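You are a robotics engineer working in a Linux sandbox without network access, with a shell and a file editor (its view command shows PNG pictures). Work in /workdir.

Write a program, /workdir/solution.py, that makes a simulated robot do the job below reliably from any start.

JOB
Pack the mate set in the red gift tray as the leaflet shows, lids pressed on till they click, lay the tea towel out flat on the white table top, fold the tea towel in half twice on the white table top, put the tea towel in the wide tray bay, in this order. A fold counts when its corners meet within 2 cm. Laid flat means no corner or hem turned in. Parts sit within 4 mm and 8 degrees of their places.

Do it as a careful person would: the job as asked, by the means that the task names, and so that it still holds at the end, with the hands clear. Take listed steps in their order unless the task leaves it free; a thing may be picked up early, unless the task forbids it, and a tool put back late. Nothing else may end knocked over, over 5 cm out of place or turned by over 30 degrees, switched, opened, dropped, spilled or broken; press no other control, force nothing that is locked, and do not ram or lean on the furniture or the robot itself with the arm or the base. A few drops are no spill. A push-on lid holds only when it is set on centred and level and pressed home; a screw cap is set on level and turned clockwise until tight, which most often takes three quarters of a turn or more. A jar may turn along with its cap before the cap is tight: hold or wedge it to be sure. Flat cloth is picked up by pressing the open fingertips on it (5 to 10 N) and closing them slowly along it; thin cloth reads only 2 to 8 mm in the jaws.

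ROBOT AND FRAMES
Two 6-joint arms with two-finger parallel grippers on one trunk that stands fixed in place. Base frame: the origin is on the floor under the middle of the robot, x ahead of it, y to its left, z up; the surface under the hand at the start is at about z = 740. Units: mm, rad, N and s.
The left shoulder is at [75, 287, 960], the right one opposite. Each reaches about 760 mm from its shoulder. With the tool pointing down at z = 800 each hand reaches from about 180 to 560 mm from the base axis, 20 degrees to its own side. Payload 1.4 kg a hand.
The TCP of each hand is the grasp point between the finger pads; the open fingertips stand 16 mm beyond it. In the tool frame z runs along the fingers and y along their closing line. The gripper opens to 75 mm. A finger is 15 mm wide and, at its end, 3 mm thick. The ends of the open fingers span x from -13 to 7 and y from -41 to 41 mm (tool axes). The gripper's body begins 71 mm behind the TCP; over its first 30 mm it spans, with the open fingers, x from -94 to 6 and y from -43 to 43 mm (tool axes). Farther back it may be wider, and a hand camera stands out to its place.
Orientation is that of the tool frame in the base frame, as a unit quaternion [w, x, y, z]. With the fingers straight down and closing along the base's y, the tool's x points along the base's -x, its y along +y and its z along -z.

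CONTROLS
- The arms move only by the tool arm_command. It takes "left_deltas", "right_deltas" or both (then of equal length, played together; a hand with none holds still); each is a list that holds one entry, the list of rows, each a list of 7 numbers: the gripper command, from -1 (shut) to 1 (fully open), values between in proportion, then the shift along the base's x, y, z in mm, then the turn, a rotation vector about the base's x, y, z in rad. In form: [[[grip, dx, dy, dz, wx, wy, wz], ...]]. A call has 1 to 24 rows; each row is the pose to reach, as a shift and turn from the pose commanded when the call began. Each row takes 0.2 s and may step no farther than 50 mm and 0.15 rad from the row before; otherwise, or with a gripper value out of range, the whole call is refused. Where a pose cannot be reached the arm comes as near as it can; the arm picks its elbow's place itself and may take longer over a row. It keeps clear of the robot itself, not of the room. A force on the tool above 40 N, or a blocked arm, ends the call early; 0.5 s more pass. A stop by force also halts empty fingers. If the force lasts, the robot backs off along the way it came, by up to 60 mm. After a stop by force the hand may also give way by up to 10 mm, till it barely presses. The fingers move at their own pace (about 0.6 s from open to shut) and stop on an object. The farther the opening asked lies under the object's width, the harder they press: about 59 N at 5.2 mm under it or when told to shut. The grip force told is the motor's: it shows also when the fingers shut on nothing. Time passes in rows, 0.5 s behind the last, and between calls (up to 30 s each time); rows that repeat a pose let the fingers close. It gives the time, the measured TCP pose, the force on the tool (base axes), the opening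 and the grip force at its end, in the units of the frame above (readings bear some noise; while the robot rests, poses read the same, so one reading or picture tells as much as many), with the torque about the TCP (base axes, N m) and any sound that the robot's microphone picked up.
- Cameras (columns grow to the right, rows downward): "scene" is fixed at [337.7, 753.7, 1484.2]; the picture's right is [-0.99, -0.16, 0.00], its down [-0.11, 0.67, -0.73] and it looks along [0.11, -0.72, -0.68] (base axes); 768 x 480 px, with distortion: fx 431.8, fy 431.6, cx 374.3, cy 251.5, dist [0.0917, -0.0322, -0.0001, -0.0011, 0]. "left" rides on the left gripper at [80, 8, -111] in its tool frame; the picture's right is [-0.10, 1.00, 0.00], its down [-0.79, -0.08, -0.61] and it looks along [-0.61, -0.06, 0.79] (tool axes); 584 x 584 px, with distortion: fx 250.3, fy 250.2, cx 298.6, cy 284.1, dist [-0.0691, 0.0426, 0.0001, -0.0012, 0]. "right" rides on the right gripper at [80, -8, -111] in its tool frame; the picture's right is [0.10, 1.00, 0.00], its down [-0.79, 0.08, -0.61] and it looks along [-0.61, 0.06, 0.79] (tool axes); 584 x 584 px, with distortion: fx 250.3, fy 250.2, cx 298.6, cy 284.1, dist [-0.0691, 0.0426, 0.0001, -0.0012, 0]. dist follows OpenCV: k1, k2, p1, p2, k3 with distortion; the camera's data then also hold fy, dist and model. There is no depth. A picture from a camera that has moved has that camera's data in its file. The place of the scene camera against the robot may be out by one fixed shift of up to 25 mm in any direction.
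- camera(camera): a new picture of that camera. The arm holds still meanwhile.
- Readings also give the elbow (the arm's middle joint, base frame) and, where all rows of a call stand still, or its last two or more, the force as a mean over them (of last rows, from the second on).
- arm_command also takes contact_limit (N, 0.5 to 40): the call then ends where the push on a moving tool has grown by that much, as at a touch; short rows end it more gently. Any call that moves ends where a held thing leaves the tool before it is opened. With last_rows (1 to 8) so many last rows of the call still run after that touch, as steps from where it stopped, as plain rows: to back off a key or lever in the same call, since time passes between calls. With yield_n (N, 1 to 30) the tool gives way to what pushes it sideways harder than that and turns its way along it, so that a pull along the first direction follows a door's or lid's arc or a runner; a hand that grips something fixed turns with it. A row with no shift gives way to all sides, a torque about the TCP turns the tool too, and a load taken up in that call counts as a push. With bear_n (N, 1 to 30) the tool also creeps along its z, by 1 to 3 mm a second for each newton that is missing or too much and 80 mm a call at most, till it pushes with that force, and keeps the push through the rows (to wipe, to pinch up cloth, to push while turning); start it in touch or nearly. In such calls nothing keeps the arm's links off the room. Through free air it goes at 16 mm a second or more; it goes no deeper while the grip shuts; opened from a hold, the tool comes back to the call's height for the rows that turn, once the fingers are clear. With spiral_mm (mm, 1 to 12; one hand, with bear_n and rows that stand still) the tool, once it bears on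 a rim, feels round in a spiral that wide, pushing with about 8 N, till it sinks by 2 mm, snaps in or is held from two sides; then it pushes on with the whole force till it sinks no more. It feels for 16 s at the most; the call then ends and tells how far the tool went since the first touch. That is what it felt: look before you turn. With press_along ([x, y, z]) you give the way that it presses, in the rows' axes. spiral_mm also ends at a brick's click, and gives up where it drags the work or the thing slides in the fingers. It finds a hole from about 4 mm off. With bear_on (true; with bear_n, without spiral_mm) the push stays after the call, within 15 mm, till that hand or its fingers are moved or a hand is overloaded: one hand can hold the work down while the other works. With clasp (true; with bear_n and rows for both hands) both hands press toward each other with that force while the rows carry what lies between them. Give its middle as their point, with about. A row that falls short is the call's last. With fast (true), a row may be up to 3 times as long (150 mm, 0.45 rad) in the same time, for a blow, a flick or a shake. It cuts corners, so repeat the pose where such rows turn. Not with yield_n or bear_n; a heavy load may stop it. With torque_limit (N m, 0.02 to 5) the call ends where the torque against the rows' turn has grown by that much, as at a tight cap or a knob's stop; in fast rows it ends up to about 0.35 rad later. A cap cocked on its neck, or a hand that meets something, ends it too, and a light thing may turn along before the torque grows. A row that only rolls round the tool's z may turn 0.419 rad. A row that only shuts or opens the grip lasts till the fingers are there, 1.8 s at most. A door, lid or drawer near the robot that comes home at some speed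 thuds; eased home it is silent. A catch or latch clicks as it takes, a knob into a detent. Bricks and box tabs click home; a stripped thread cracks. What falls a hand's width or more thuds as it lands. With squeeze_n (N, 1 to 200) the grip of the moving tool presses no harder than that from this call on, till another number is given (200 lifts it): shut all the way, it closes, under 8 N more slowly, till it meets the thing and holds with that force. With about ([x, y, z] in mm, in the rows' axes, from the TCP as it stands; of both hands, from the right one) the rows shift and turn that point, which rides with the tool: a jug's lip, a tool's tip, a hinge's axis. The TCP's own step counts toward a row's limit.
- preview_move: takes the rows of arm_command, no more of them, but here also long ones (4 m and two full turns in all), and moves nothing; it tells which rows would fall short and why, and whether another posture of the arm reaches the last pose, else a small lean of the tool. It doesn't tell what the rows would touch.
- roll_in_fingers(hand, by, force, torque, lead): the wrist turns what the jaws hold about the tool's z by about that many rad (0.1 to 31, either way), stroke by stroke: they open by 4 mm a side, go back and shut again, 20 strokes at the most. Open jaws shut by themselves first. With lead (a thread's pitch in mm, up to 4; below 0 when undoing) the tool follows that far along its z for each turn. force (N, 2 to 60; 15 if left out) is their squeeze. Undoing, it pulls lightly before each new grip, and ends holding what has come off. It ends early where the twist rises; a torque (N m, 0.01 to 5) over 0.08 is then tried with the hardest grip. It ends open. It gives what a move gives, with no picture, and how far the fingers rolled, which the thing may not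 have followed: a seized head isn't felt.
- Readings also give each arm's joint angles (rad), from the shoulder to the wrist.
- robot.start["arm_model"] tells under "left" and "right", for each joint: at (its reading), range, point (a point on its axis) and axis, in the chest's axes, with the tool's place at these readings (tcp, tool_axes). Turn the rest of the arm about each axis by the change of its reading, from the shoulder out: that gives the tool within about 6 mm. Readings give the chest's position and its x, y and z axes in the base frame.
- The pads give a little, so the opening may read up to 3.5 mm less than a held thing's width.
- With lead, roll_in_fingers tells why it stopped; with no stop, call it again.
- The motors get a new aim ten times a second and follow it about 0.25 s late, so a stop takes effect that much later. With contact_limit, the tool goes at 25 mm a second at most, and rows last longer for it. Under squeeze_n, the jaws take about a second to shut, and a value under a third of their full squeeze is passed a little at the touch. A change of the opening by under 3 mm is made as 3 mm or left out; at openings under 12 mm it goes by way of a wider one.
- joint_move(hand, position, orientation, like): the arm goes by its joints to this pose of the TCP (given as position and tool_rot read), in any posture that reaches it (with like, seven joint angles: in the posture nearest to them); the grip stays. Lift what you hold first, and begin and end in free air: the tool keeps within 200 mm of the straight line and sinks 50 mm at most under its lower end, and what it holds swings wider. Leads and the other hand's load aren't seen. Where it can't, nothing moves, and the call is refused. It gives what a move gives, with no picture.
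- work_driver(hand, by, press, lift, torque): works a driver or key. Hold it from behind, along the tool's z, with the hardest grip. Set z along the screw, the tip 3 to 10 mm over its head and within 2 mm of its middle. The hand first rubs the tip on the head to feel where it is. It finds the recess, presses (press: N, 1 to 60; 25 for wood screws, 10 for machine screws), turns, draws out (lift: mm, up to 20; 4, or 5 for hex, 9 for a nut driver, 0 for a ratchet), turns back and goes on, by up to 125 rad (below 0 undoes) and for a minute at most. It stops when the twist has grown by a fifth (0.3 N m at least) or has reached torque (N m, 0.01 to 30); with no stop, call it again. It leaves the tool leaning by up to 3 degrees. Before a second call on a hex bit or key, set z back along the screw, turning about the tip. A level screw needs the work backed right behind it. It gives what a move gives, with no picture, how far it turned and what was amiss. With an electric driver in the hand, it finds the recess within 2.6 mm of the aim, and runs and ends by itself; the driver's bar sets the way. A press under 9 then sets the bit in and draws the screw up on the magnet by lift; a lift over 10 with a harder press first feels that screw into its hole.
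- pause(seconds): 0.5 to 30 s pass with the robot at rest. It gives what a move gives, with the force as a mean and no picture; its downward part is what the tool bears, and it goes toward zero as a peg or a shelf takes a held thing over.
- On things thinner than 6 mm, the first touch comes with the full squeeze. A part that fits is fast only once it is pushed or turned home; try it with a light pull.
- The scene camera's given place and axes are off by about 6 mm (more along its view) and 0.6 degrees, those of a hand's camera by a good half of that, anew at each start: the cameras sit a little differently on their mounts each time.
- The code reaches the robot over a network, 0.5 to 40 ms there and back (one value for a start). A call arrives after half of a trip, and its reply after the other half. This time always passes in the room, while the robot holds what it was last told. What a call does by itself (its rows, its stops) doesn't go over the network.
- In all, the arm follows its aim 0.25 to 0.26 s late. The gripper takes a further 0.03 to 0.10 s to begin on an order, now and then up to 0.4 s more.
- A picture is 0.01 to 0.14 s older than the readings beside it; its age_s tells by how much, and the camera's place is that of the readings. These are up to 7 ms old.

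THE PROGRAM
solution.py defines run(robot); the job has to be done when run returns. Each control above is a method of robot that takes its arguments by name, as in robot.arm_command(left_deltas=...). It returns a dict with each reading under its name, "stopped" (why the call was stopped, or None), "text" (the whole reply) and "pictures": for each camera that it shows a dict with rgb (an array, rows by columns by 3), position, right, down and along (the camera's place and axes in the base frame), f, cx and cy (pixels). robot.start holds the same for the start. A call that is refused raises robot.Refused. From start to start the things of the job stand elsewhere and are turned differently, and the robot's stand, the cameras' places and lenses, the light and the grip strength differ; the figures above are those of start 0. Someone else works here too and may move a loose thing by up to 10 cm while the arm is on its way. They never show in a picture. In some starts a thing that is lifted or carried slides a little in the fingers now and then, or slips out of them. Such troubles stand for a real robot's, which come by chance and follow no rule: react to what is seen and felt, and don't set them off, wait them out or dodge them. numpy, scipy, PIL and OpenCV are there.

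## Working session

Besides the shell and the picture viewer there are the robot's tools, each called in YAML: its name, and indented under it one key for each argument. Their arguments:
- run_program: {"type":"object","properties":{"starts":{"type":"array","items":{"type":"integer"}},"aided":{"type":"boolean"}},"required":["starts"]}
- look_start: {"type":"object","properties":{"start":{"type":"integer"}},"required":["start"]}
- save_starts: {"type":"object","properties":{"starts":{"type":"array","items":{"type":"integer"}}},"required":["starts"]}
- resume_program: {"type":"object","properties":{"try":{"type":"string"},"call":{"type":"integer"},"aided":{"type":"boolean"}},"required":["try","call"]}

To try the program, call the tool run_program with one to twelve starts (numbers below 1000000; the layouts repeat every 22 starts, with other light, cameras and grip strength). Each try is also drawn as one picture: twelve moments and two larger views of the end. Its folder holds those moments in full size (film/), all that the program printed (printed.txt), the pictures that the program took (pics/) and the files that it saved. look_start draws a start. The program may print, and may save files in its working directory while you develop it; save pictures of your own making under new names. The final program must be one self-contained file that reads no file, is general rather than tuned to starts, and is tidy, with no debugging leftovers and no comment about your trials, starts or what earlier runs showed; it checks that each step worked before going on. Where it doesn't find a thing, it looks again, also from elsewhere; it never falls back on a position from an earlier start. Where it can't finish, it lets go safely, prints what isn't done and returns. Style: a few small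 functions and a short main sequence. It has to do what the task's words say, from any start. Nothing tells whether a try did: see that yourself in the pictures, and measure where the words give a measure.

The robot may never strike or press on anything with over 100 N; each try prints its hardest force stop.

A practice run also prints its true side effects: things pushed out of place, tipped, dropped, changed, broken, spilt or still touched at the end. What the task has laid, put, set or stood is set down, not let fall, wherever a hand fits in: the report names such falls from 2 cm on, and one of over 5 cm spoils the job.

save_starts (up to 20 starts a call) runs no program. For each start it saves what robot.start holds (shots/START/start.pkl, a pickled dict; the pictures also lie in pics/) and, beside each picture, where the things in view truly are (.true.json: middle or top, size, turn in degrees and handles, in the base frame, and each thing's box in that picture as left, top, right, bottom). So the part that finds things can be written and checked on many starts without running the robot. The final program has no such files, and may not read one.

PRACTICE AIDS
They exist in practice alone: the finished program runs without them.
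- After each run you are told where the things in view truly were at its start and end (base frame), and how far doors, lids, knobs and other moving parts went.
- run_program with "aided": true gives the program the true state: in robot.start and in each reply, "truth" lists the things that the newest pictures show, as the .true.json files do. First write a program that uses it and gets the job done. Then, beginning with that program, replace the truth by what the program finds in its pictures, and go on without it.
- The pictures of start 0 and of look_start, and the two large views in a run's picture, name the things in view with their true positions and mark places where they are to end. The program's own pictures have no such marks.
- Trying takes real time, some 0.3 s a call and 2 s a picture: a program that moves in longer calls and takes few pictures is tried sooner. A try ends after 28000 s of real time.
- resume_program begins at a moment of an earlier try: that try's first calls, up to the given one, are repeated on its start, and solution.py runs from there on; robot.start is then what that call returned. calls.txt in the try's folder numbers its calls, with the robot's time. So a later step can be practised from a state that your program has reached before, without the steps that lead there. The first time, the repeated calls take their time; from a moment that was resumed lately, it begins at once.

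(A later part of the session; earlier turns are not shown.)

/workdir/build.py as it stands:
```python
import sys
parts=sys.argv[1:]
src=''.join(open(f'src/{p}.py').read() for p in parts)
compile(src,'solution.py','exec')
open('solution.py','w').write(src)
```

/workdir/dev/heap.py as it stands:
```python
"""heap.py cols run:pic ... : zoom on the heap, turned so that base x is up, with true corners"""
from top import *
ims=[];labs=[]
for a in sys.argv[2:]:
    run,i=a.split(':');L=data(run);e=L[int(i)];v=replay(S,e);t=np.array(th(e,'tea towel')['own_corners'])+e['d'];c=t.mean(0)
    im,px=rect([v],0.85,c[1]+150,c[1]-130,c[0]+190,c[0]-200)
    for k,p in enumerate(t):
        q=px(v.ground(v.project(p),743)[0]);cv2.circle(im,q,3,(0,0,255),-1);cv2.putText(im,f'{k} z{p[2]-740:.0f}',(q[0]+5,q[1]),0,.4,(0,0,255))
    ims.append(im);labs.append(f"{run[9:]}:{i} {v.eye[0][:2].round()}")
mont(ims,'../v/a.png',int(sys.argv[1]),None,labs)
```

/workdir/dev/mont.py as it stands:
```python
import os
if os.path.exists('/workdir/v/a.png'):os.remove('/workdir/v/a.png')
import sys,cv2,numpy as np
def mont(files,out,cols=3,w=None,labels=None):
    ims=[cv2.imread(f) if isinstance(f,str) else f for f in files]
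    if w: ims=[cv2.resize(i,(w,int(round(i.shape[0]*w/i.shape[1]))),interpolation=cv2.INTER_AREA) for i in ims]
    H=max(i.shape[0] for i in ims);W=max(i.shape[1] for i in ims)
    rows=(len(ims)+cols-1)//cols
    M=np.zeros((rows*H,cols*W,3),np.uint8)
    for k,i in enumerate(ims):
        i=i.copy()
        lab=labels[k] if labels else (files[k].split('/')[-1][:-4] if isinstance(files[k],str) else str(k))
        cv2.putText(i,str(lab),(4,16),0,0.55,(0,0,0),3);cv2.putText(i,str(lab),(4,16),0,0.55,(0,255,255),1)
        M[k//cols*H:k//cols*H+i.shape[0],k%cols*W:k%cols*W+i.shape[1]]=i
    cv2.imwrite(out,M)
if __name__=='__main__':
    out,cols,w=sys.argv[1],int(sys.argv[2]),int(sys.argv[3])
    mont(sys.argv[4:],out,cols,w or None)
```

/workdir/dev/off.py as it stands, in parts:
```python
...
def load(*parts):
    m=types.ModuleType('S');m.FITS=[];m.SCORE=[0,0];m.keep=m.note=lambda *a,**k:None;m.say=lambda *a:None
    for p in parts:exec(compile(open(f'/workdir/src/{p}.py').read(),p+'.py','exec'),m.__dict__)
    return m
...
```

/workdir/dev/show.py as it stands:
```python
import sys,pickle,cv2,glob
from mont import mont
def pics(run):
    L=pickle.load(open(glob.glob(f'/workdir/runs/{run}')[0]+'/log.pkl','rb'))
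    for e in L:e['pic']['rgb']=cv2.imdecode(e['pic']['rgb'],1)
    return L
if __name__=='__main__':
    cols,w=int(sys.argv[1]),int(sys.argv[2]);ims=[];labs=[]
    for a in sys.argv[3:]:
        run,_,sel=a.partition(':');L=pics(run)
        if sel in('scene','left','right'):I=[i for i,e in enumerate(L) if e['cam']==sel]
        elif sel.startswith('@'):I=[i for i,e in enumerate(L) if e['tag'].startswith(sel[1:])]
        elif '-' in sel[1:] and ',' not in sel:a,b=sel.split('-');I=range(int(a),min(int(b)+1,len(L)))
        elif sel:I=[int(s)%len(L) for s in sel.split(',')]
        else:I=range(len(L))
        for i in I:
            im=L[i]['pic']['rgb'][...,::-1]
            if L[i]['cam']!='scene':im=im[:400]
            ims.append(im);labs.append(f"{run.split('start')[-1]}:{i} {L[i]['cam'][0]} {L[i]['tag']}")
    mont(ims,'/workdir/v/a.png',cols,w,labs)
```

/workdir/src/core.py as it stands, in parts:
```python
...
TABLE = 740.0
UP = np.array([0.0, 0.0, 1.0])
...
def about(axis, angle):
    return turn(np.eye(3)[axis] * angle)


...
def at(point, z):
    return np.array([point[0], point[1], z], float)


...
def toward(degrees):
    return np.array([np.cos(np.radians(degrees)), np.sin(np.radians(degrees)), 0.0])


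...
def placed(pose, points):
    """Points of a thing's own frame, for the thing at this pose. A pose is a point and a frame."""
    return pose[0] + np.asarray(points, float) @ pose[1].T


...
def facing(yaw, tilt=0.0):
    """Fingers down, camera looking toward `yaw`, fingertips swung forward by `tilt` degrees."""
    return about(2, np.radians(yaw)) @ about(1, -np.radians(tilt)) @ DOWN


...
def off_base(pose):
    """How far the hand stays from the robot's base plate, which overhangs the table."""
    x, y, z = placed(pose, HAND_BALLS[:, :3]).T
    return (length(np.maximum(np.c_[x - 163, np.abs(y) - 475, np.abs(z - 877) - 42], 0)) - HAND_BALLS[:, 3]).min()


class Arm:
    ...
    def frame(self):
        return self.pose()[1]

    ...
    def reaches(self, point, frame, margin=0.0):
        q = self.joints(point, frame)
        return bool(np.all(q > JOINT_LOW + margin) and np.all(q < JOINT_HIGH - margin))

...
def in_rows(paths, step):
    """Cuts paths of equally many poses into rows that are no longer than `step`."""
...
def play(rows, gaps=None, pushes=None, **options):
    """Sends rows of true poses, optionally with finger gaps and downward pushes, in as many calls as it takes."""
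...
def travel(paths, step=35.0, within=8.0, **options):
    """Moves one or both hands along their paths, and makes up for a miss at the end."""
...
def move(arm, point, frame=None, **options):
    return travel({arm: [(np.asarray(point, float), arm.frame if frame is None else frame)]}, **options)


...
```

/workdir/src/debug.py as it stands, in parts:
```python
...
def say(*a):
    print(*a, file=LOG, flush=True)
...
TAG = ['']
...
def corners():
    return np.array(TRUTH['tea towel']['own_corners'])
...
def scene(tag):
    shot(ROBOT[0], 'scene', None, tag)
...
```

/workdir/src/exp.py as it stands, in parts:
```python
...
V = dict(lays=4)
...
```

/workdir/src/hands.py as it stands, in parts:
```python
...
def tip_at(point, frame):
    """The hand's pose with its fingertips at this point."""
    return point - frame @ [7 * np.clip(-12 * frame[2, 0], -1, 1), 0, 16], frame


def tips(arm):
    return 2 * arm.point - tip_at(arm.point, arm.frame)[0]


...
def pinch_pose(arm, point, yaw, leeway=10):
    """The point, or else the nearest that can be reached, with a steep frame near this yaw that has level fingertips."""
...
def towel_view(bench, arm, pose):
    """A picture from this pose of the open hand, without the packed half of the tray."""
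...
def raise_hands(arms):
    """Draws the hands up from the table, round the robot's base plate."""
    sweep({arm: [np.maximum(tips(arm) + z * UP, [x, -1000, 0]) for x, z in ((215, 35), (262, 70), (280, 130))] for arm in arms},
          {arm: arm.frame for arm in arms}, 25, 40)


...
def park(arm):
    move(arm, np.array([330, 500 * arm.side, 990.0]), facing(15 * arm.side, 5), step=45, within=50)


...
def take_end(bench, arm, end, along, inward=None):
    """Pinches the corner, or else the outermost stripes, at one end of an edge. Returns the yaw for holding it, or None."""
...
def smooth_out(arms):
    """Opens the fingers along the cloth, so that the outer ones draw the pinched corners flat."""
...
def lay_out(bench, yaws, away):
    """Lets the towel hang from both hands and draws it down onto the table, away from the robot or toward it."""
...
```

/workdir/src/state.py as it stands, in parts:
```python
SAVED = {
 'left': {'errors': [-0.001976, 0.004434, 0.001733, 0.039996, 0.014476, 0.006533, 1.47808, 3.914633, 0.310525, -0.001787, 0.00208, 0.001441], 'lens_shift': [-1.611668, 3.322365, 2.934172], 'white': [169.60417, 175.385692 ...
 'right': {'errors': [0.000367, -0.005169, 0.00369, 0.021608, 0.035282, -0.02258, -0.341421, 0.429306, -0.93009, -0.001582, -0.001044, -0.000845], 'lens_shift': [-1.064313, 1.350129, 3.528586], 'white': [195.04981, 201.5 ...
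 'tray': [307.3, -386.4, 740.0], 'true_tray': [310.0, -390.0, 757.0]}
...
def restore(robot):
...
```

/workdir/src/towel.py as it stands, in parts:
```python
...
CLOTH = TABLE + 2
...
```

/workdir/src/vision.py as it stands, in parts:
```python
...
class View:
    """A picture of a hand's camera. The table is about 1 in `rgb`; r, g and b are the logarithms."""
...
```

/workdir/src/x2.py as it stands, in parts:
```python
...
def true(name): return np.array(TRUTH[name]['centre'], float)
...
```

View /workdir/v/a.png

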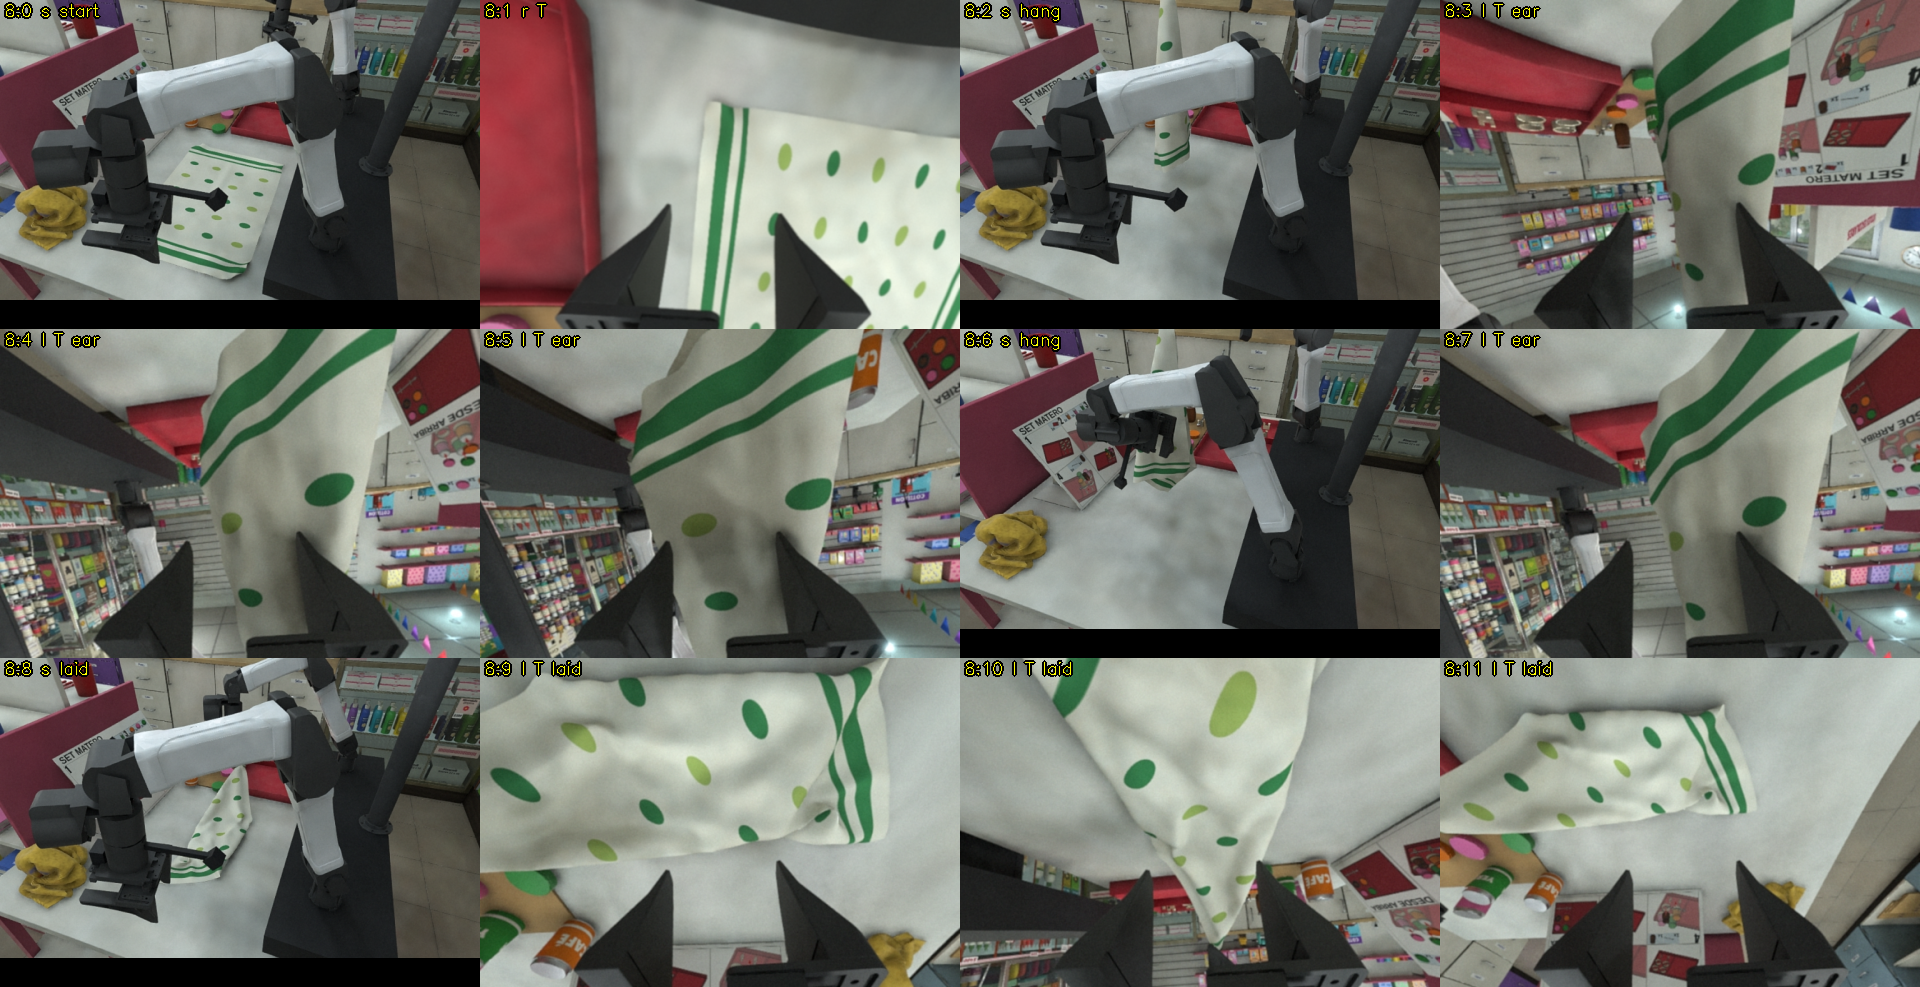

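```bash
cd /workdir; cat > src/x14.py <<'E'

def C(b): return corners() + b.d
def peek(b, arm, p, yaw, tilt, dist, tag):
    TAG[0] = 'T ' + tag; f = facing(yaw, tilt); return towel_view(b, arm, (p - f @ [45, 0, dist], f))
def main(robot):
    b = restore(robot); L, R = b.left, b.right; b.d = b.tray[0] - at(SAVED['true_tray'], TABLE); TAG[0] = 'T'
    V.update(swings=[], film=False); scene('start')
    k = np.array([225., 395, CLOTH]) + b.d
    peek(b, L, k + 8 * UP, -90, 55, 50, 'low'); move(L, L.point + 80 * UP); peek(b, L, k + 8 * UP, -45, 40, 50, 'low'); move(L, L.point + 80 * UP)
    park(L); c = C(b)
    yaws = {R: take_end(b, R, at(c[1], CLOTH), toward(90)), L: take_end(b, L, at(c[0], CLOTH), toward(-90))}
    lay_out(b, yaws, False); scene('flipped')
    k = at(C(b)[3], CLOTH)
    peek(b, L, k, 0, 10, 90, 'laid'); peek(b, L, k, 0, 50, 60, 'laid'); peek(b, L, k, -70, 40, 60, 'laid')
E
python3 build.py core vision tray towel hands fold debug state exp x14
```

```text
(no output)
```

resume_program:
  try: "024_start8"
  call: 251
  aided: true

```text
start 8: the program ran to its end; ended at 456 s after 52 calls; force stops 0; side effects: none; picture: runs/026_start8/film.png
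truly, at the start (base frame, mm): green yerba tin middle [600.0, -295.0, 789.0], turned -90.0 degrees; pink sugar tin middle [652.0, -375.0, 787.0], turned 88.0 degrees; orange coffee tin middle [633.0, -177.0, 789.0], turned 21.0 degrees; wooden mate cup middle [585.0, -514.0, 785.0], turned 179.0 degrees; steel drinking straw middle [517.0, -509.0, 770.0], turned -90.0 degrees; green tin lid middle [511.0, -178.0, 754.0], turned 0.0 degrees; pink tin lid middle [518.0, -295.0, 754.0], turned -90.0 degrees; orange tin lid middle [518.0, -375.0, 754.0], turned -90.0 degrees; tea towel middle [377.0, 111.0, 766.0], its own corners [[368.0, 85.0, 741.0], [513.0, 118.0, 741.0], [435.0, 43.0, 762.0], [239.0, 62.0, 741.0]], 17% lying open; white table top top [520.0, -90.0, 740.0], turned -90.0 degrees; wide tray bay top [310.0, -301.0, 745.0], turned -90.0 degrees; red gift tray middle [310.0, -390.0, 757.0], turned -90.0 degrees; mate set board middle [560.0, -390.0, 758.0], turned -90.0 degrees
truly, at the end (base frame, mm): green yerba tin middle [600.0, -295.0, 789.0], turned -90.0 degrees; pink sugar tin middle [652.0, -375.0, 787.0], turned 88.0 degrees; orange coffee tin middle [633.0, -177.0, 789.0], turned 21.0 degrees; wooden mate cup middle [585.0, -514.0, 785.0], turned 179.0 degrees; steel drinking straw middle [517.0, -509.0, 770.0], turned -90.0 degrees; green tin lid middle [511.0, -178.0, 754.0], turned 0.0 degrees; pink tin lid middle [518.0, -295.0, 754.0], turned -90.0 degrees; orange tin lid middle [518.0, -375.0, 754.0], turned -90.0 degrees; tea towel middle [317.0, 113.0, 742.0], its own corners [[223.0, 342.0, 743.0], [198.0, -106.0, 743.0], [480.0, -126.0, 746.0], [468.0, 327.0, 760.0]], 86% lying open; white table top top [520.0, -90.0, 740.0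], turned -90.0 degrees; wide tray bay top [310.0, -301.0, 745.0], turned -90.0 degrees; red gift tray middle [310.0, -390.0, 757.0], turned -90.0 degrees; yellow t-shirt middle [783.0, 379.0, 772.0], its own corners (two of the hem, then the upper outer ends) [[704.0, 375.0, 741.0], [776.0, 383.0, 741.0], [832.0, 281.0, 741.0], [728.0, 456.0, 741.0]], the middle of its top edge [867.0, 357.0, 745.0], 21% lying open; mate set board middle [560.0, -390.0, 758.0], turned -90.0 degrees
```

```bash
cd /workdir; grep -E "^PIC|lean|Error|take_end|held" runs/026_start8/log.txt | cut -c1-160; cd dev; python3 show.py 4 480 026_start8
```

```text
PIC 0 scene start [[571, 409, 741], [551, -63, 741], [214, -59, 741], [244, 376, 741]] 0.98 754.0
PIC 1 left T low [[571, 409, 741], [551, -63, 741], [214, -59, 741], [244, 376, 741]] 0.98 754.0
PIC 2 left T low [[571, 409, 741], [551, -63, 741], [214, -59, 741], [244, 376, 741]] 0.98 754.0
PIC 3 right T low [[571, 409, 741], [551, -63, 741], [214, -59, 741], [244, 376, 741]] 0.98 754.0
take_end right True [549.7 -24.1 742. ] 0 0 40
held [(0.6, 60.1)]
PIC 4 right T low [[579, 395, 741], [557, -73, 741], [209, -61, 741], [247, 379, 741]] 0.99 752.0
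take_end right True [544.2 -30.5 742. ] -2 -2 45
held [(2.2, 59.7)]
PIC 5 left T low [[587, 381, 741], [551, -51, 743], [217, -72, 741], [252, 379, 741]] 0.97 771.0
take_end left True [561.6 361.5 742. ] -4 -4 40
held [(1.9, 60.2)]
PIC 6 scene hang [[398, 313, 1151], [385, -94, 1139], [391, -119, 847], [382, 313, 855]] 0.14 1167.0
PIC 7 scene lay [[223, 311, 744], [214, -101, 754], [487, -134, 745], [472, 323, 760]] 0.83 780.0
PIC 8 scene flipped [[223, 342, 743], [198, -106, 743], [480, -126, 746], [468, 327, 760]] 0.86 760.0
PIC 9 left T laid [[223, 342, 743], [198, -106, 743], [480, -126, 746], [468, 327, 760]] 0.86 760.0
PIC 10 left T laid [[223, 342, 743], [198, -106, 743], [480, -126, 746], [468, 327, 760]] 0.86 760.0
PIC 11 left T laid [[223, 342, 743], [198, -106, 743], [480, -126, 746], [468, 327, 760]] 0.86 760.0
```

View /workdir/v/a.png

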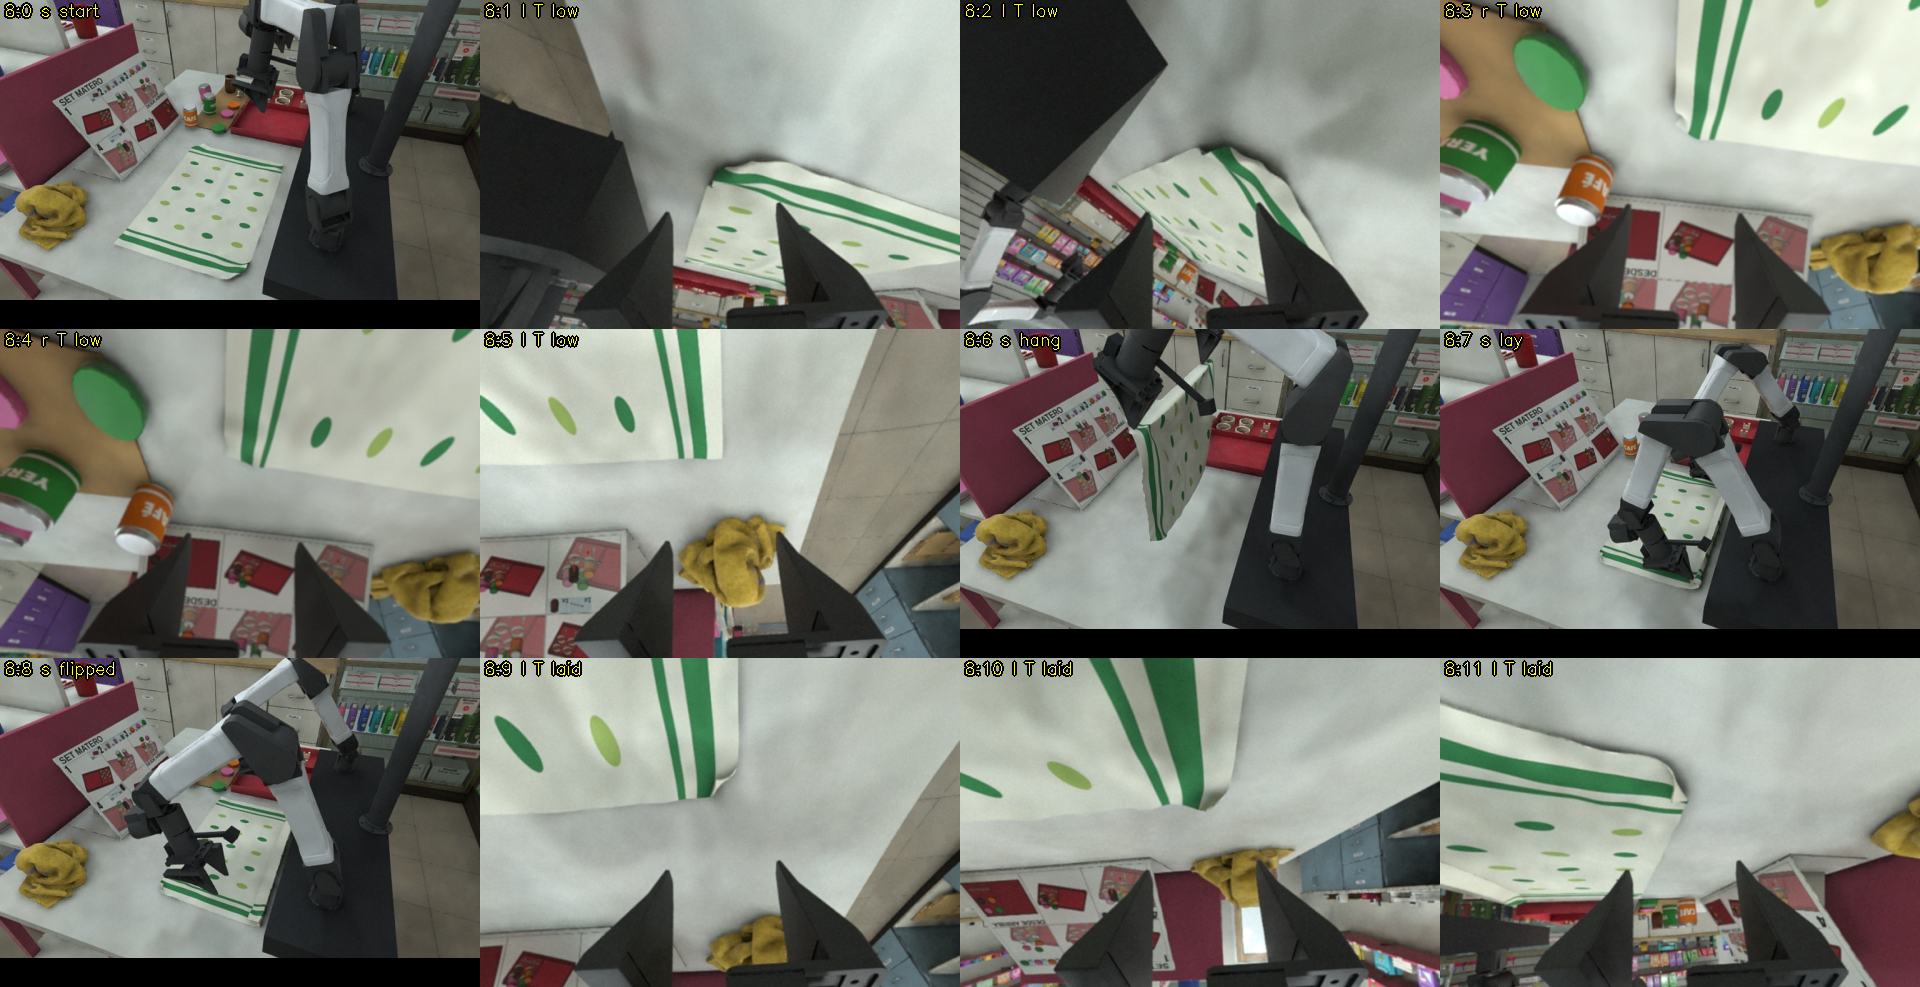

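```bash
cd /workdir/dev; python3 - <<'E'
from show import *
import numpy as np
L=pics('026_start8');ims=[]
for i,(x,y) in ((1,(300,215)),(2,(310,195)),(9,(285,155)),(10,(295,160)),(11,(285,150)),(3,(305,150))):
    im=L[i]['pic']['rgb'][...,::-1][y-50:y+50,x-65:x+65];ims.append(cv2.normalize(cv2.resize(im,None,fx=4,fy=4,interpolation=cv2.INTER_CUBIC),None,0,255,cv2.NORM_MINMAX))
mont(ims,'/workdir/v/a.png',3,None,[str(i) for i in range(6)])
E
tail -2 ../runs/026_start8/calls.txt
```

```text
302 455.6 s arm_command
303 455.6 s camera
```

View /workdir/v/a.png

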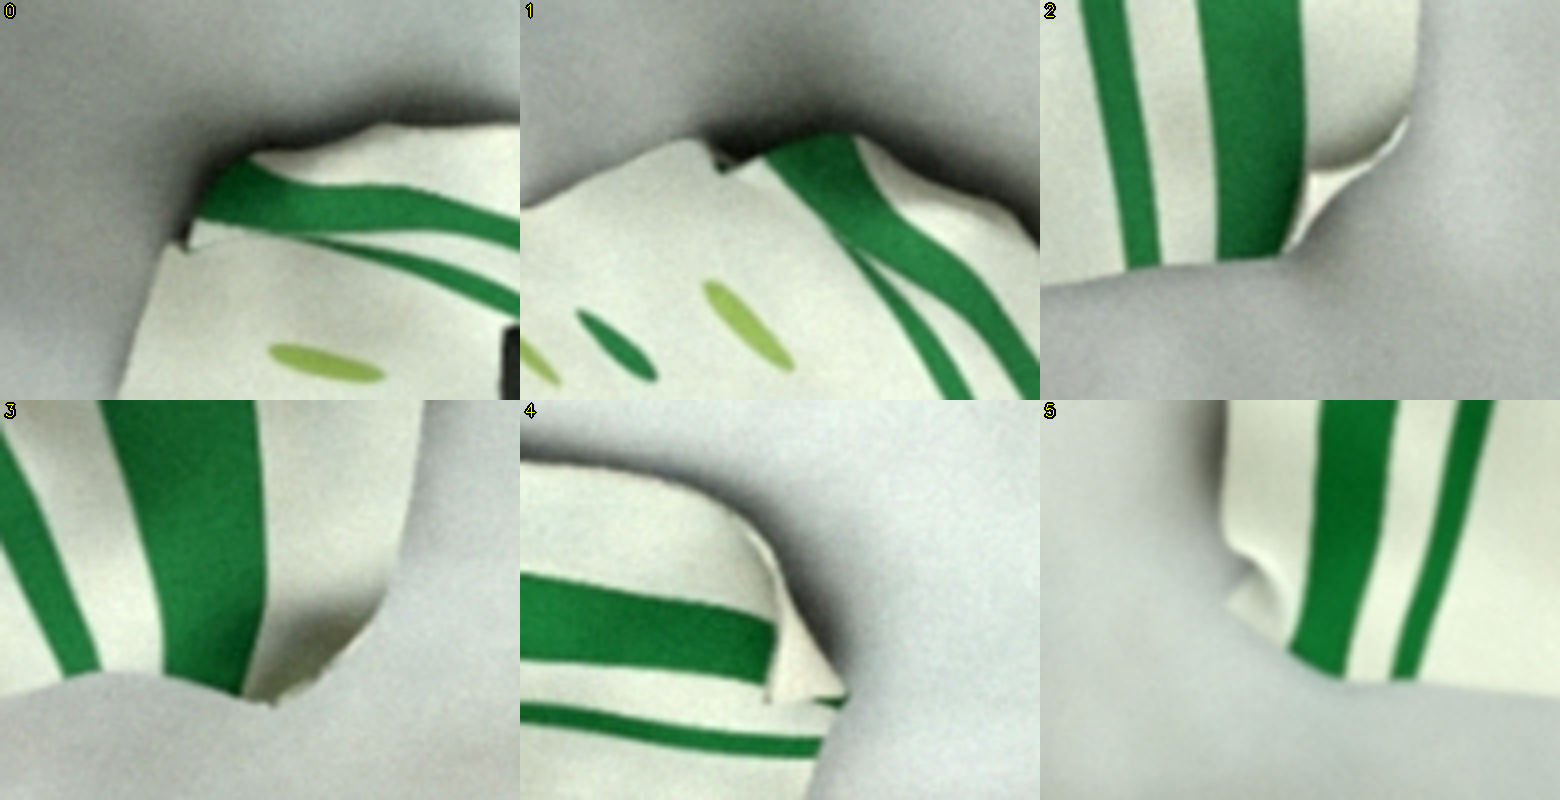

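```bash
cd /workdir; cat > src/x14.py <<'E'

def C(b): return corners() + b.d
def peek(b, arm, p, yaw, tilt, dist, tag):
    TAG[0] = 'T ' + tag; f = facing(yaw, tilt); return towel_view(b, arm, (p - f @ [45, 0, dist], f))
def main(robot):
    b = restore(robot); L, R = b.left, b.right; b.d = b.tray[0] - at(SAVED['true_tray'], TABLE); TAG[0] = 'T'
    scene('start'); robot.pause(seconds=20); scene('waited')
    k = np.array([482., 341, CLOTH]) + b.d; u = toward(45); f = facing(45)
    for hold in (0, 3, 15):
        L.gap = 0; P = lambda s, z: tip_at(at(k + s * u, TABLE + z), f)
        travel({L: [P(-50, 70), P(-50, 12)]}, 30, 3)
        play({L: [P(s, z) for s, z in ((-50, 7), (-44, 6), (-36, 6), (-28, 6), (-20, 6), (-14, 5), (-12, 3), (-12, 2), (-12, 2))]}, pushes=[0] * 6 + [2, 4, 4])
        scene('pressed'); TAG[0] = 'T pressed'; View(L)
        if hold: robot.pause(seconds=hold)
        play({L: [P(-12, z) for z in (2, 8, 20, 40, 60)]}, pushes=0); scene(f'held {hold}'); TAG[0] = 'T up'; View(L); robot.pause(seconds=4); scene('later')
E
python3 build.py core vision tray towel hands fold debug state exp x14
```

```text
(no output)
```

resume_program:
  try: "026_start8"
  call: 303
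  aided: true

```text
start 8: the program ran to its end; ended at 532 s after 35 calls; force stops 0; side effects: none; picture: runs/027_start8/film.png
truly, at the start (base frame, mm): green yerba tin middle [600.0, -295.0, 789.0], turned -90.0 degrees; pink sugar tin middle [652.0, -375.0, 787.0], turned 88.0 degrees; orange coffee tin middle [633.0, -177.0, 789.0], turned 21.0 degrees; wooden mate cup middle [585.0, -514.0, 785.0], turned 179.0 degrees; steel drinking straw middle [517.0, -509.0, 770.0], turned -90.0 degrees; green tin lid middle [511.0, -178.0, 754.0], turned 0.0 degrees; pink tin lid middle [518.0, -295.0, 754.0], turned -90.0 degrees; orange tin lid middle [518.0, -375.0, 754.0], turned -90.0 degrees; tea towel middle [377.0, 111.0, 766.0], its own corners [[368.0, 85.0, 741.0], [513.0, 118.0, 741.0], [435.0, 43.0, 762.0], [239.0, 62.0, 741.0]], 17% lying open; white table top top [520.0, -90.0, 740.0], turned -90.0 degrees; wide tray bay top [310.0, -301.0, 745.0], turned -90.0 degrees; red gift tray middle [310.0, -390.0, 757.0], turned -90.0 degrees; mate set board middle [560.0, -390.0, 758.0], turned -90.0 degrees
truly, at the end (base frame, mm): green yerba tin middle [600.0, -295.0, 789.0], turned -90.0 degrees; pink sugar tin middle [652.0, -375.0, 787.0], turned 88.0 degrees; orange coffee tin middle [633.0, -177.0, 789.0], turned 21.0 degrees; wooden mate cup middle [585.0, -514.0, 785.0], turned 179.0 degrees; steel drinking straw middle [517.0, -509.0, 770.0], turned -90.0 degrees; pink tin lid middle [518.0, -295.0, 754.0], turned -90.0 degrees; orange tin lid middle [518.0, -375.0, 754.0], turned -90.0 degrees; tea towel middle [317.0, 113.0, 742.0], its own corners [[223.0, 342.0, 743.0], [198.0, -106.0, 743.0], [480.0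, -126.0, 746.0], [479.0, 336.0, 760.0]], 86% lying open; white table top top [520.0, -90.0, 740.0], turned -90.0 degrees; wide tray bay top [310.0, -301.0, 745.0], turned -90.0 degrees; red gift tray middle [310.0, -390.0, 757.0], turned -90.0 degrees; yellow t-shirt middle [783.0, 379.0, 772.0], its own corners (two of the hem, then the upper outer ends) [[704.0, 375.0, 741.0], [776.0, 383.0, 741.0], [832.0, 281.0, 741.0], [728.0, 456.0, 741.0]], the middle of its top edge [867.0, 357.0, 745.0], 21% lying open; mate set board middle [560.0, -390.0, 758.0], turned -90.0 degrees
```

```bash
cd /workdir; grep -E "^PIC .* scene|Error" runs/027_start8/log.txt | cut -c1-160; cd dev; python3 show.py 3 560 027_start8:left
```

```text
PIC 0 scene start [[223, 342, 743], [198, -106, 743], [480, -126, 746], [468, 327, 760]] 0.86 760.0
PIC 1 scene waited [[223, 342, 743], [198, -106, 743], [480, -126, 746], [468, 327, 760]] 0.86 760.0
PIC 2 scene pressed [[223, 342, 743], [198, -106, 743], [480, -126, 746], [487, 344, 741]] 0.86 759.0
PIC 4 scene held 0 [[223, 342, 743], [198, -106, 743], [480, -126, 746], [478, 336, 760]] 0.86 760.0
PIC 6 scene later [[223, 342, 743], [198, -106, 743], [480, -126, 746], [479, 336, 760]] 0.86 760.0
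PIC 7 scene pressed [[223, 342, 743], [198, -106, 743], [480, -126, 746], [488, 344, 741]] 0.86 759.0
PIC 9 scene held 3 [[223, 342, 743], [198, -106, 743], [480, -126, 746], [479, 336, 760]] 0.86 760.0
PIC 11 scene later [[223, 342, 743], [198, -106, 743], [480, -126, 746], [479, 336, 760]] 0.86 760.0
PIC 12 scene pressed [[223, 342, 743], [198, -106, 743], [480, -126, 746], [489, 342, 746]] 0.86 759.0
PIC 14 scene held 15 [[223, 342, 743], [198, -106, 743], [480, -126, 746], [479, 336, 760]] 0.86 760.0
PIC 16 scene later [[223, 342, 743], [198, -106, 743], [480, -126, 746], [479, 336, 760]] 0.86 760.0
```

View /workdir/v/a.png

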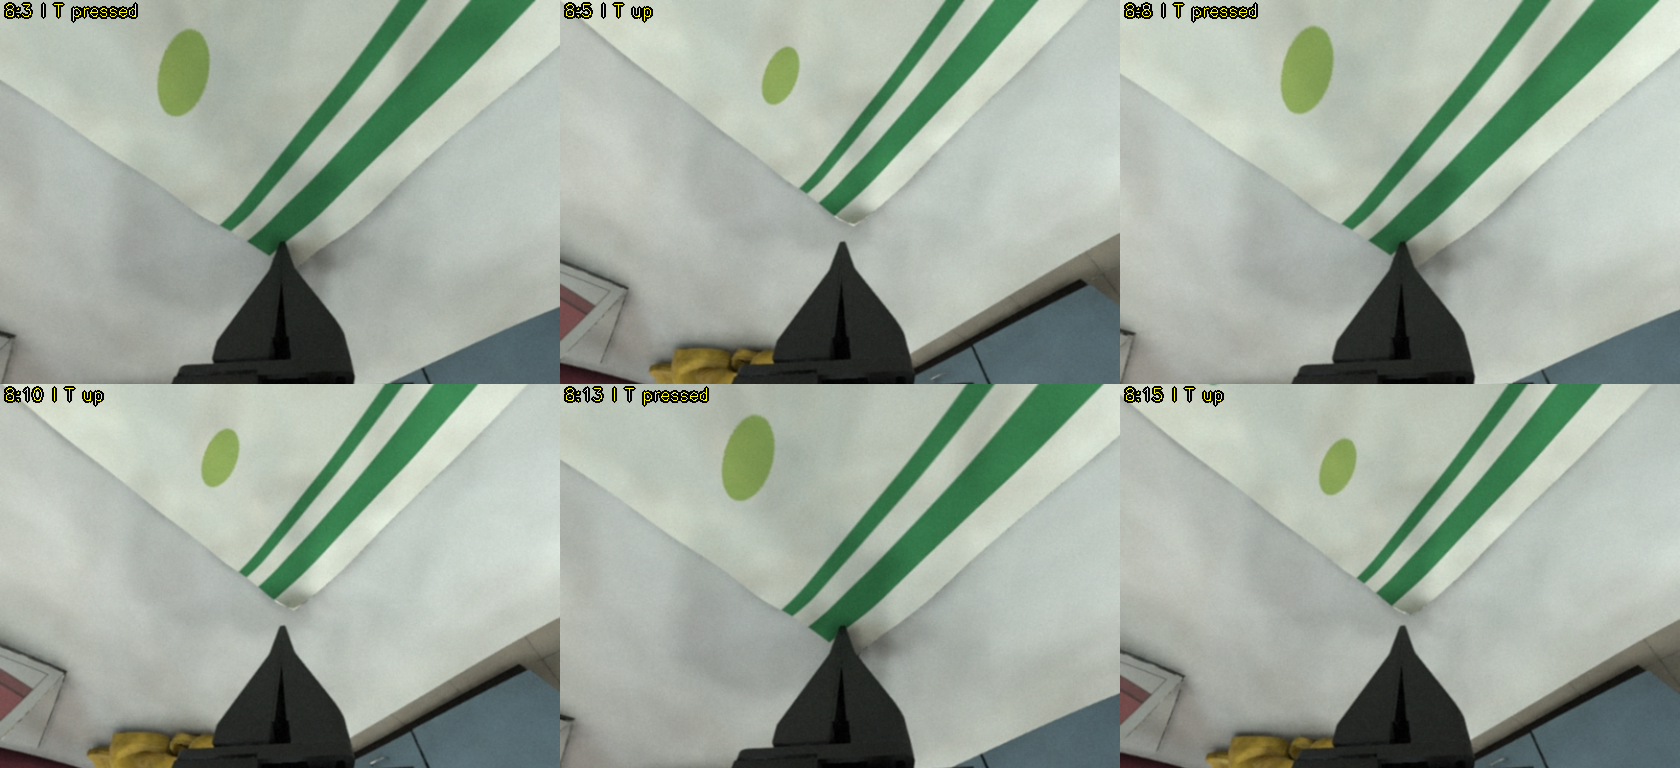

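```bash
cd /workdir
cat > src/x14.py <<'E'

def C(b): return corners() + b.d
def peek(b, arm, p, yaw, tilt, dist, tag):
    TAG[0] = 'T ' + tag; f = facing(yaw, tilt); return towel_view(b, arm, (p - f @ [45, 0, dist], f))
def nudge(arm, K, way, lean=30):
    base = pinch_pose(arm, placed(K, [5, 5, 0]), 0)[1]
    f = about(0, -arm.side * np.radians(lean)) @ base; arm.gap = 50
    P = lambda x, y, z: (tip_at(at(placed(K, [x, y, 0]), TABLE + z), f)[0] - f[:, 1] * arm.side * 26, f)
    say('clear', off_base(P(0, 0, 2)), arm.reaches(*P(0, 0, 2)))
    travel({arm: [P(-8, 8, 50), P(-8, 8, 10)]}, 30, 3)
    play({arm: [P(-8, 8, z) for z in (5, 2, 1, 1)]}, pushes=[0, 0, 2, 2]); floor = (tips(arm) + arm.frame[:, 1] * arm.side * 26)[2] - TABLE; say('floor', floor)
    for x, y, z in way:
        play({arm: in_rows({arm: [P(x, y, z + floor)]}, 6)[arm]}, pushes=0); TAG[0] = f'T {x},{y},{z}'; View(arm)
def iron(arm, K, x=38):
    p, f = pinch_pose(arm, placed(K, [x, 15, 0]), 0); arm.gap = 10
    travel({arm: [tip_at(at(p, TABLE + z), f) for z in (50, 15)]}, 30, 3)
    smooth_out([arm]); TAG[0] = 'T ironed'; View(arm); raise_hands([arm])
def main(robot):
    b = restore(robot); L, R = b.left, b.right; b.d = b.tray[0] - at(SAVED['true_tray'], TABLE); TAG[0] = 'T'
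    K = np.array([213., 407, CLOTH]) + b.d, np.array([[0, 1, 0], [-1, 0, 0], [0, 0, 1.]])
    nudge(L, K, [(16, 20, 1), (32, 28, 8), (48, 36, 12), (48, 36, 50)])
    peek(b, L, placed(K, [20, 20, 0]), 0, -15, 70, 'nudged')
    iron(L, K); peek(b, L, placed(K, [20, 20, 0]), 0, -15, 70, 'done'); peek(b, L, placed(K, [20, 20, 0]), -90, 45, 70, 'done')
E
python3 build.py core vision tray towel hands fold debug state exp x14
```

```text
(no output)
```

resume_program:
  try: "024_start8"
  call: 251
  aided: true

```text
start 8: the program ran to its end; ended at 401 s after 23 calls; force stops 0; side effects: none; picture: runs/028_start8/film.png
truly, at the start (base frame, mm): green yerba tin middle [600.0, -295.0, 789.0], turned -90.0 degrees; pink sugar tin middle [652.0, -375.0, 787.0], turned 88.0 degrees; orange coffee tin middle [633.0, -177.0, 789.0], turned 21.0 degrees; wooden mate cup middle [585.0, -514.0, 785.0], turned 179.0 degrees; steel drinking straw middle [517.0, -509.0, 770.0], turned -90.0 degrees; green tin lid middle [511.0, -178.0, 754.0], turned 0.0 degrees; pink tin lid middle [518.0, -295.0, 754.0], turned -90.0 degrees; orange tin lid middle [518.0, -375.0, 754.0], turned -90.0 degrees; tea towel middle [377.0, 111.0, 766.0], its own corners [[368.0, 85.0, 741.0], [513.0, 118.0, 741.0], [435.0, 43.0, 762.0], [239.0, 62.0, 741.0]], 17% lying open; white table top top [520.0, -90.0, 740.0], turned -90.0 degrees; wide tray bay top [310.0, -301.0, 745.0], turned -90.0 degrees; red gift tray middle [310.0, -390.0, 757.0], turned -90.0 degrees; mate set board middle [560.0, -390.0, 758.0], turned -90.0 degrees
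truly, at the end (base frame, mm): green yerba tin middle [600.0, -295.0, 789.0], turned -90.0 degrees; pink sugar tin middle [652.0, -375.0, 787.0], turned 88.0 degrees; orange coffee tin middle [633.0, -177.0, 789.0], turned 21.0 degrees; wooden mate cup middle [585.0, -514.0, 785.0], turned 179.0 degrees; steel drinking straw middle [517.0, -509.0, 770.0], turned -90.0 degrees; green tin lid middle [511.0, -178.0, 754.0], turned 0.0 degrees; pink tin lid middle [518.0, -295.0, 754.0], turned -90.0 degrees; orange tin lid middle [518.0, -375.0, 754.0], turned -90.0 degrees; tea towel middle [382.0, 194.0, 741.0], its own corners [[576.0, 415.0, 741.0], [545.0, -50.0, 741.0], [190.0, -27.0, 741.0], [251.0, 408.0, 745.0]], 100% lying open; white table top top [520.0, -90.0, 740.0], turned -90.0 degrees; wide tray bay top [310.0, -301.0, 745.0], turned -90.0 degrees; red gift tray middle [310.0, -390.0, 757.0], turned -90.0 degrees; mate set board middle [560.0, -390.0, 758.0], turned -90.0 degrees
```

```bash
cd /workdir; grep -E "^PIC|Error|^clear|^floor|>>" runs/028_start8/log.txt | cut -c1-160; cd dev; python3 show.py 4 480 028_start8:left
```

```text
clear -4.862271356597432 True
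floor 4.142599682000082
PIC 0 left T 16,20,1 [[570, 409, 741], [551, -63, 741], [214, -59, 741], [245, 372, 741]] 0.97 756.0
PIC 1 left T 32,28,8 [[570, 409, 741], [551, -63, 741], [214, -59, 741], [246, 358, 742]] 0.96 764.0
PIC 2 left T 48,36,12 [[570, 409, 741], [551, -63, 741], [214, -59, 741], [258, 347, 747]] 0.95 773.0
PIC 3 left T 48,36,50 [[571, 409, 741], [551, -63, 741], [214, -59, 741], [246, 366, 741]] 0.97 757.0
PIC 4 left T nudged [[571, 409, 741], [551, -63, 741], [214, -59, 741], [246, 366, 741]] 0.97 757.0
PIC 5 left T ironed [[576, 415, 741], [545, -50, 741], [190, -27, 741], [250, 409, 741]] 1.0 750.0
PIC 6 left T done [[576, 415, 741], [545, -50, 741], [190, -27, 741], [251, 408, 745]] 1.0 750.0
PIC 7 left T done [[576, 415, 741], [545, -50, 741], [190, -27, 741], [251, 408, 745]] 1.0 750.0
```

View /workdir/v/a.png

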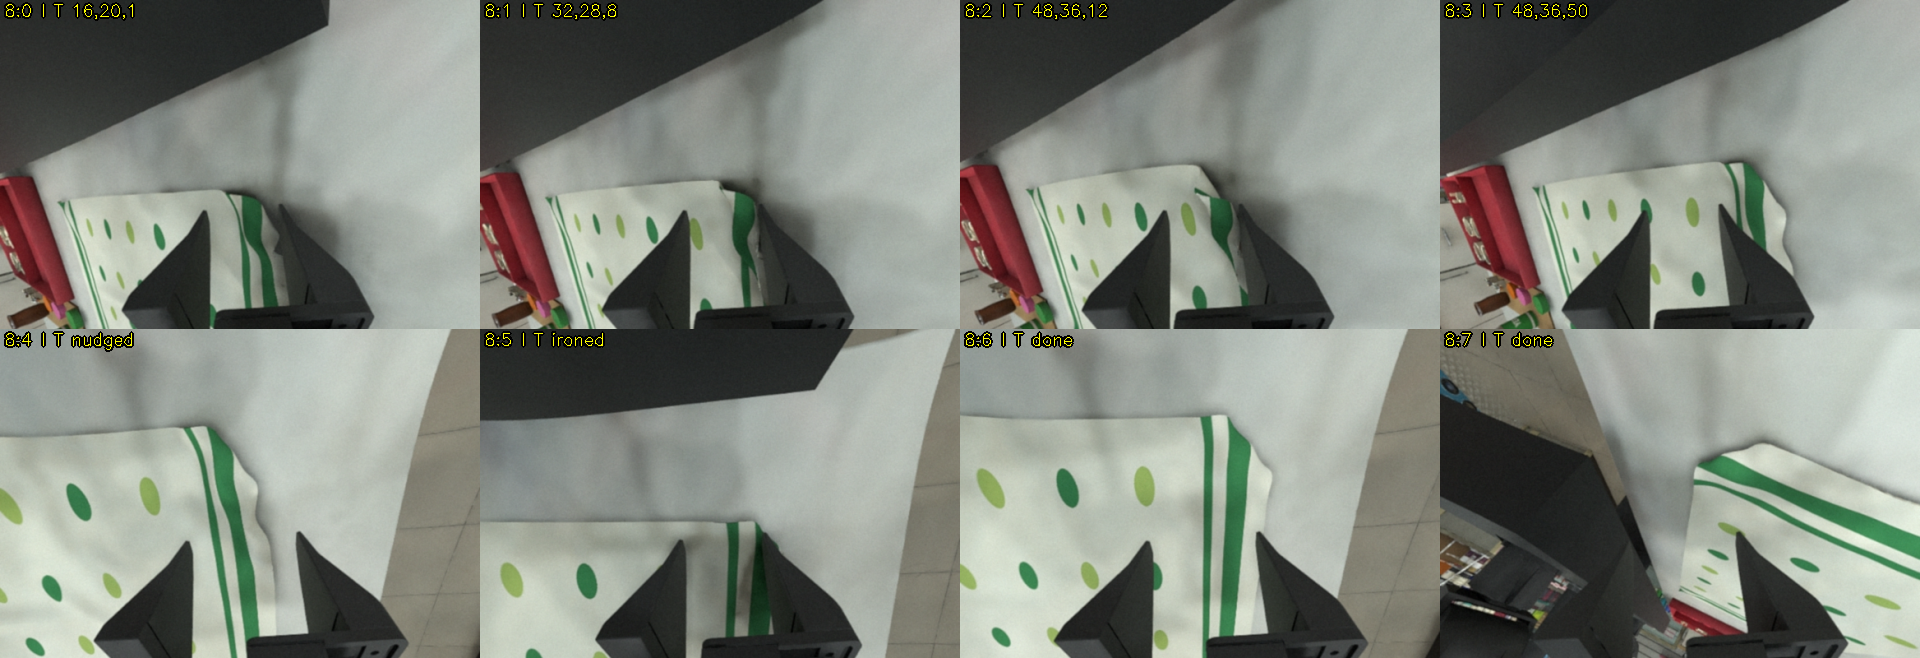

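```bash
cd /workdir; python3 - <<'E'
import json,glob,numpy as np
for s in range(22):
    t=None;tr=None
    for f in glob.glob(f'shots/{s}/**/*.true.json',recursive=True):
        J=json.load(open(f));J=J if isinstance(J,list) else J.get('things',J)
        for e in J:
            if e['name']=='tea towel':t=e
            if e['name']=='red gift tray':tr=e
    if t:
        c=np.array(t['own_corners']);m=np.array(t['centre']);print(s,m[:2].astype(int),tr and tr['centre'][:2],*[tuple((k-[m[0],m[1],740]).astype(int).tolist()) for k in c],t['top_z'])
E
cd dev; python3 heap.py 6 $(for s in 0 1 2 3 4 5 6 7 8 10 11 12; do echo 024_start$s:12; done)
```

```text
0 [382 142] [360.0, -390.0] (-25, -21, 1) (130, 41, 1) (68, -49, 9) (-124, -81, 1) 822.0
1 [335 210] [310.0, -340.0] (-11, -24, 1) (128, 24, 1) (69, -60, 19) (-122, -50, 1) 825.0
2 [377 155] [310.0, -340.0] (-17, -11, 1) (143, -23, 1) (44, -78, 1) (-141, -14, 1) 819.0
3 [360  95] [310.0, -390.0] (-25, -22, 1) (136, -5, 1) (53, -68, 42) (-138, -48, 1) 825.0
4 [365 202] [310.0, -290.0] (-31, -2, 1) (133, 1, 1) (47, -71, 1) (-159, -8, 1) 819.0
5 [332 164] [310.0, -340.0] (-25, -14, 1) (139, -2, 1) (55, -72, 30) (-128, -27, 1) 816.0
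6 [408 182] [310.0, -340.0] (-16, -16, 1) (137, 16, 1) (60, -64, 16) (-135, -49, 1) 819.0
7 [388 191] [310.0, -290.0] (-20, -17, 1) (137, -16, 1) (46, -77, 9) (-166, 20, 2) 820.0
8 [377 111] [310.0, -390.0] (-9, -26, 1) (136, 7, 1) (58, -68, 22) (-138, -49, 1) 824.0
9 [350 132] [310.0, -340.0] (-24, -10, 1) (132, -19, 1) (35, -91, 1) (-138, -31, 1) 821.0
10 [400  82] [310.0, -390.0] (-7, -20, 1) (119, 69, 1) (89, -39, 1) (-114, -81, 1) 818.0
11 [351 199] [310.0, -290.0] (-28, -14, 1) (135, -2, 1) (48, -78, 15) (-171, 16, 1) 820.0
12 [409 132] [310.0, -390.0] (-10, -20, 1) (123, 58, 1) (80, -56, 1) (-110, -79, 1) 817.0
13 [346 151] [310.0, -390.0] (-13, -23, 1) (131, 46, 1) (72, -48, 10) (-115, -73, 1) 818.0
14 [384 158] [310.0, -390.0] (-24, -14, 1) (131, 51, 1) (66, -31, 1) (-159, -50, 1) 819.0
15 [364 148] [310.0, -390.0] (-12, -27, 1) (128, 48, 1) (71, -43, 8) (-101, -89, 1) 820.0
16 [387 150] [310.0, -390.0] (-25, -10, 1) (141, -28, 1) (36, -81, 1) (-147, -3, 1) 815.0
17 [343 123] [310.0, -390.0] (-20, -20, 1) (138, 33, 1) (63, -62, 6) (-142, -44, 1) 823.0
18 [344  97] [310.0, -390.0] (-18, -5, 1) (137, -13, 1) (49, -78, 10) (-143, -10, 1) 821.0
19 [408 121] [310.0, -390.0] (-31, -15, 1) (133, -30, 1) (48, -84, 1) (-150, 8, 1) 813.0
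20 [397 107] [310.0, -390.0] (-16, -27, 1) (120, 45, 1) (59, -51, 6) (-126, -69, 1) 823.0
21 [337 114] [310.0, -390.0] (-22, -17, 1) (140, 14, 1) (67, -63, 1) (-138, -54, 1) 819.0
```

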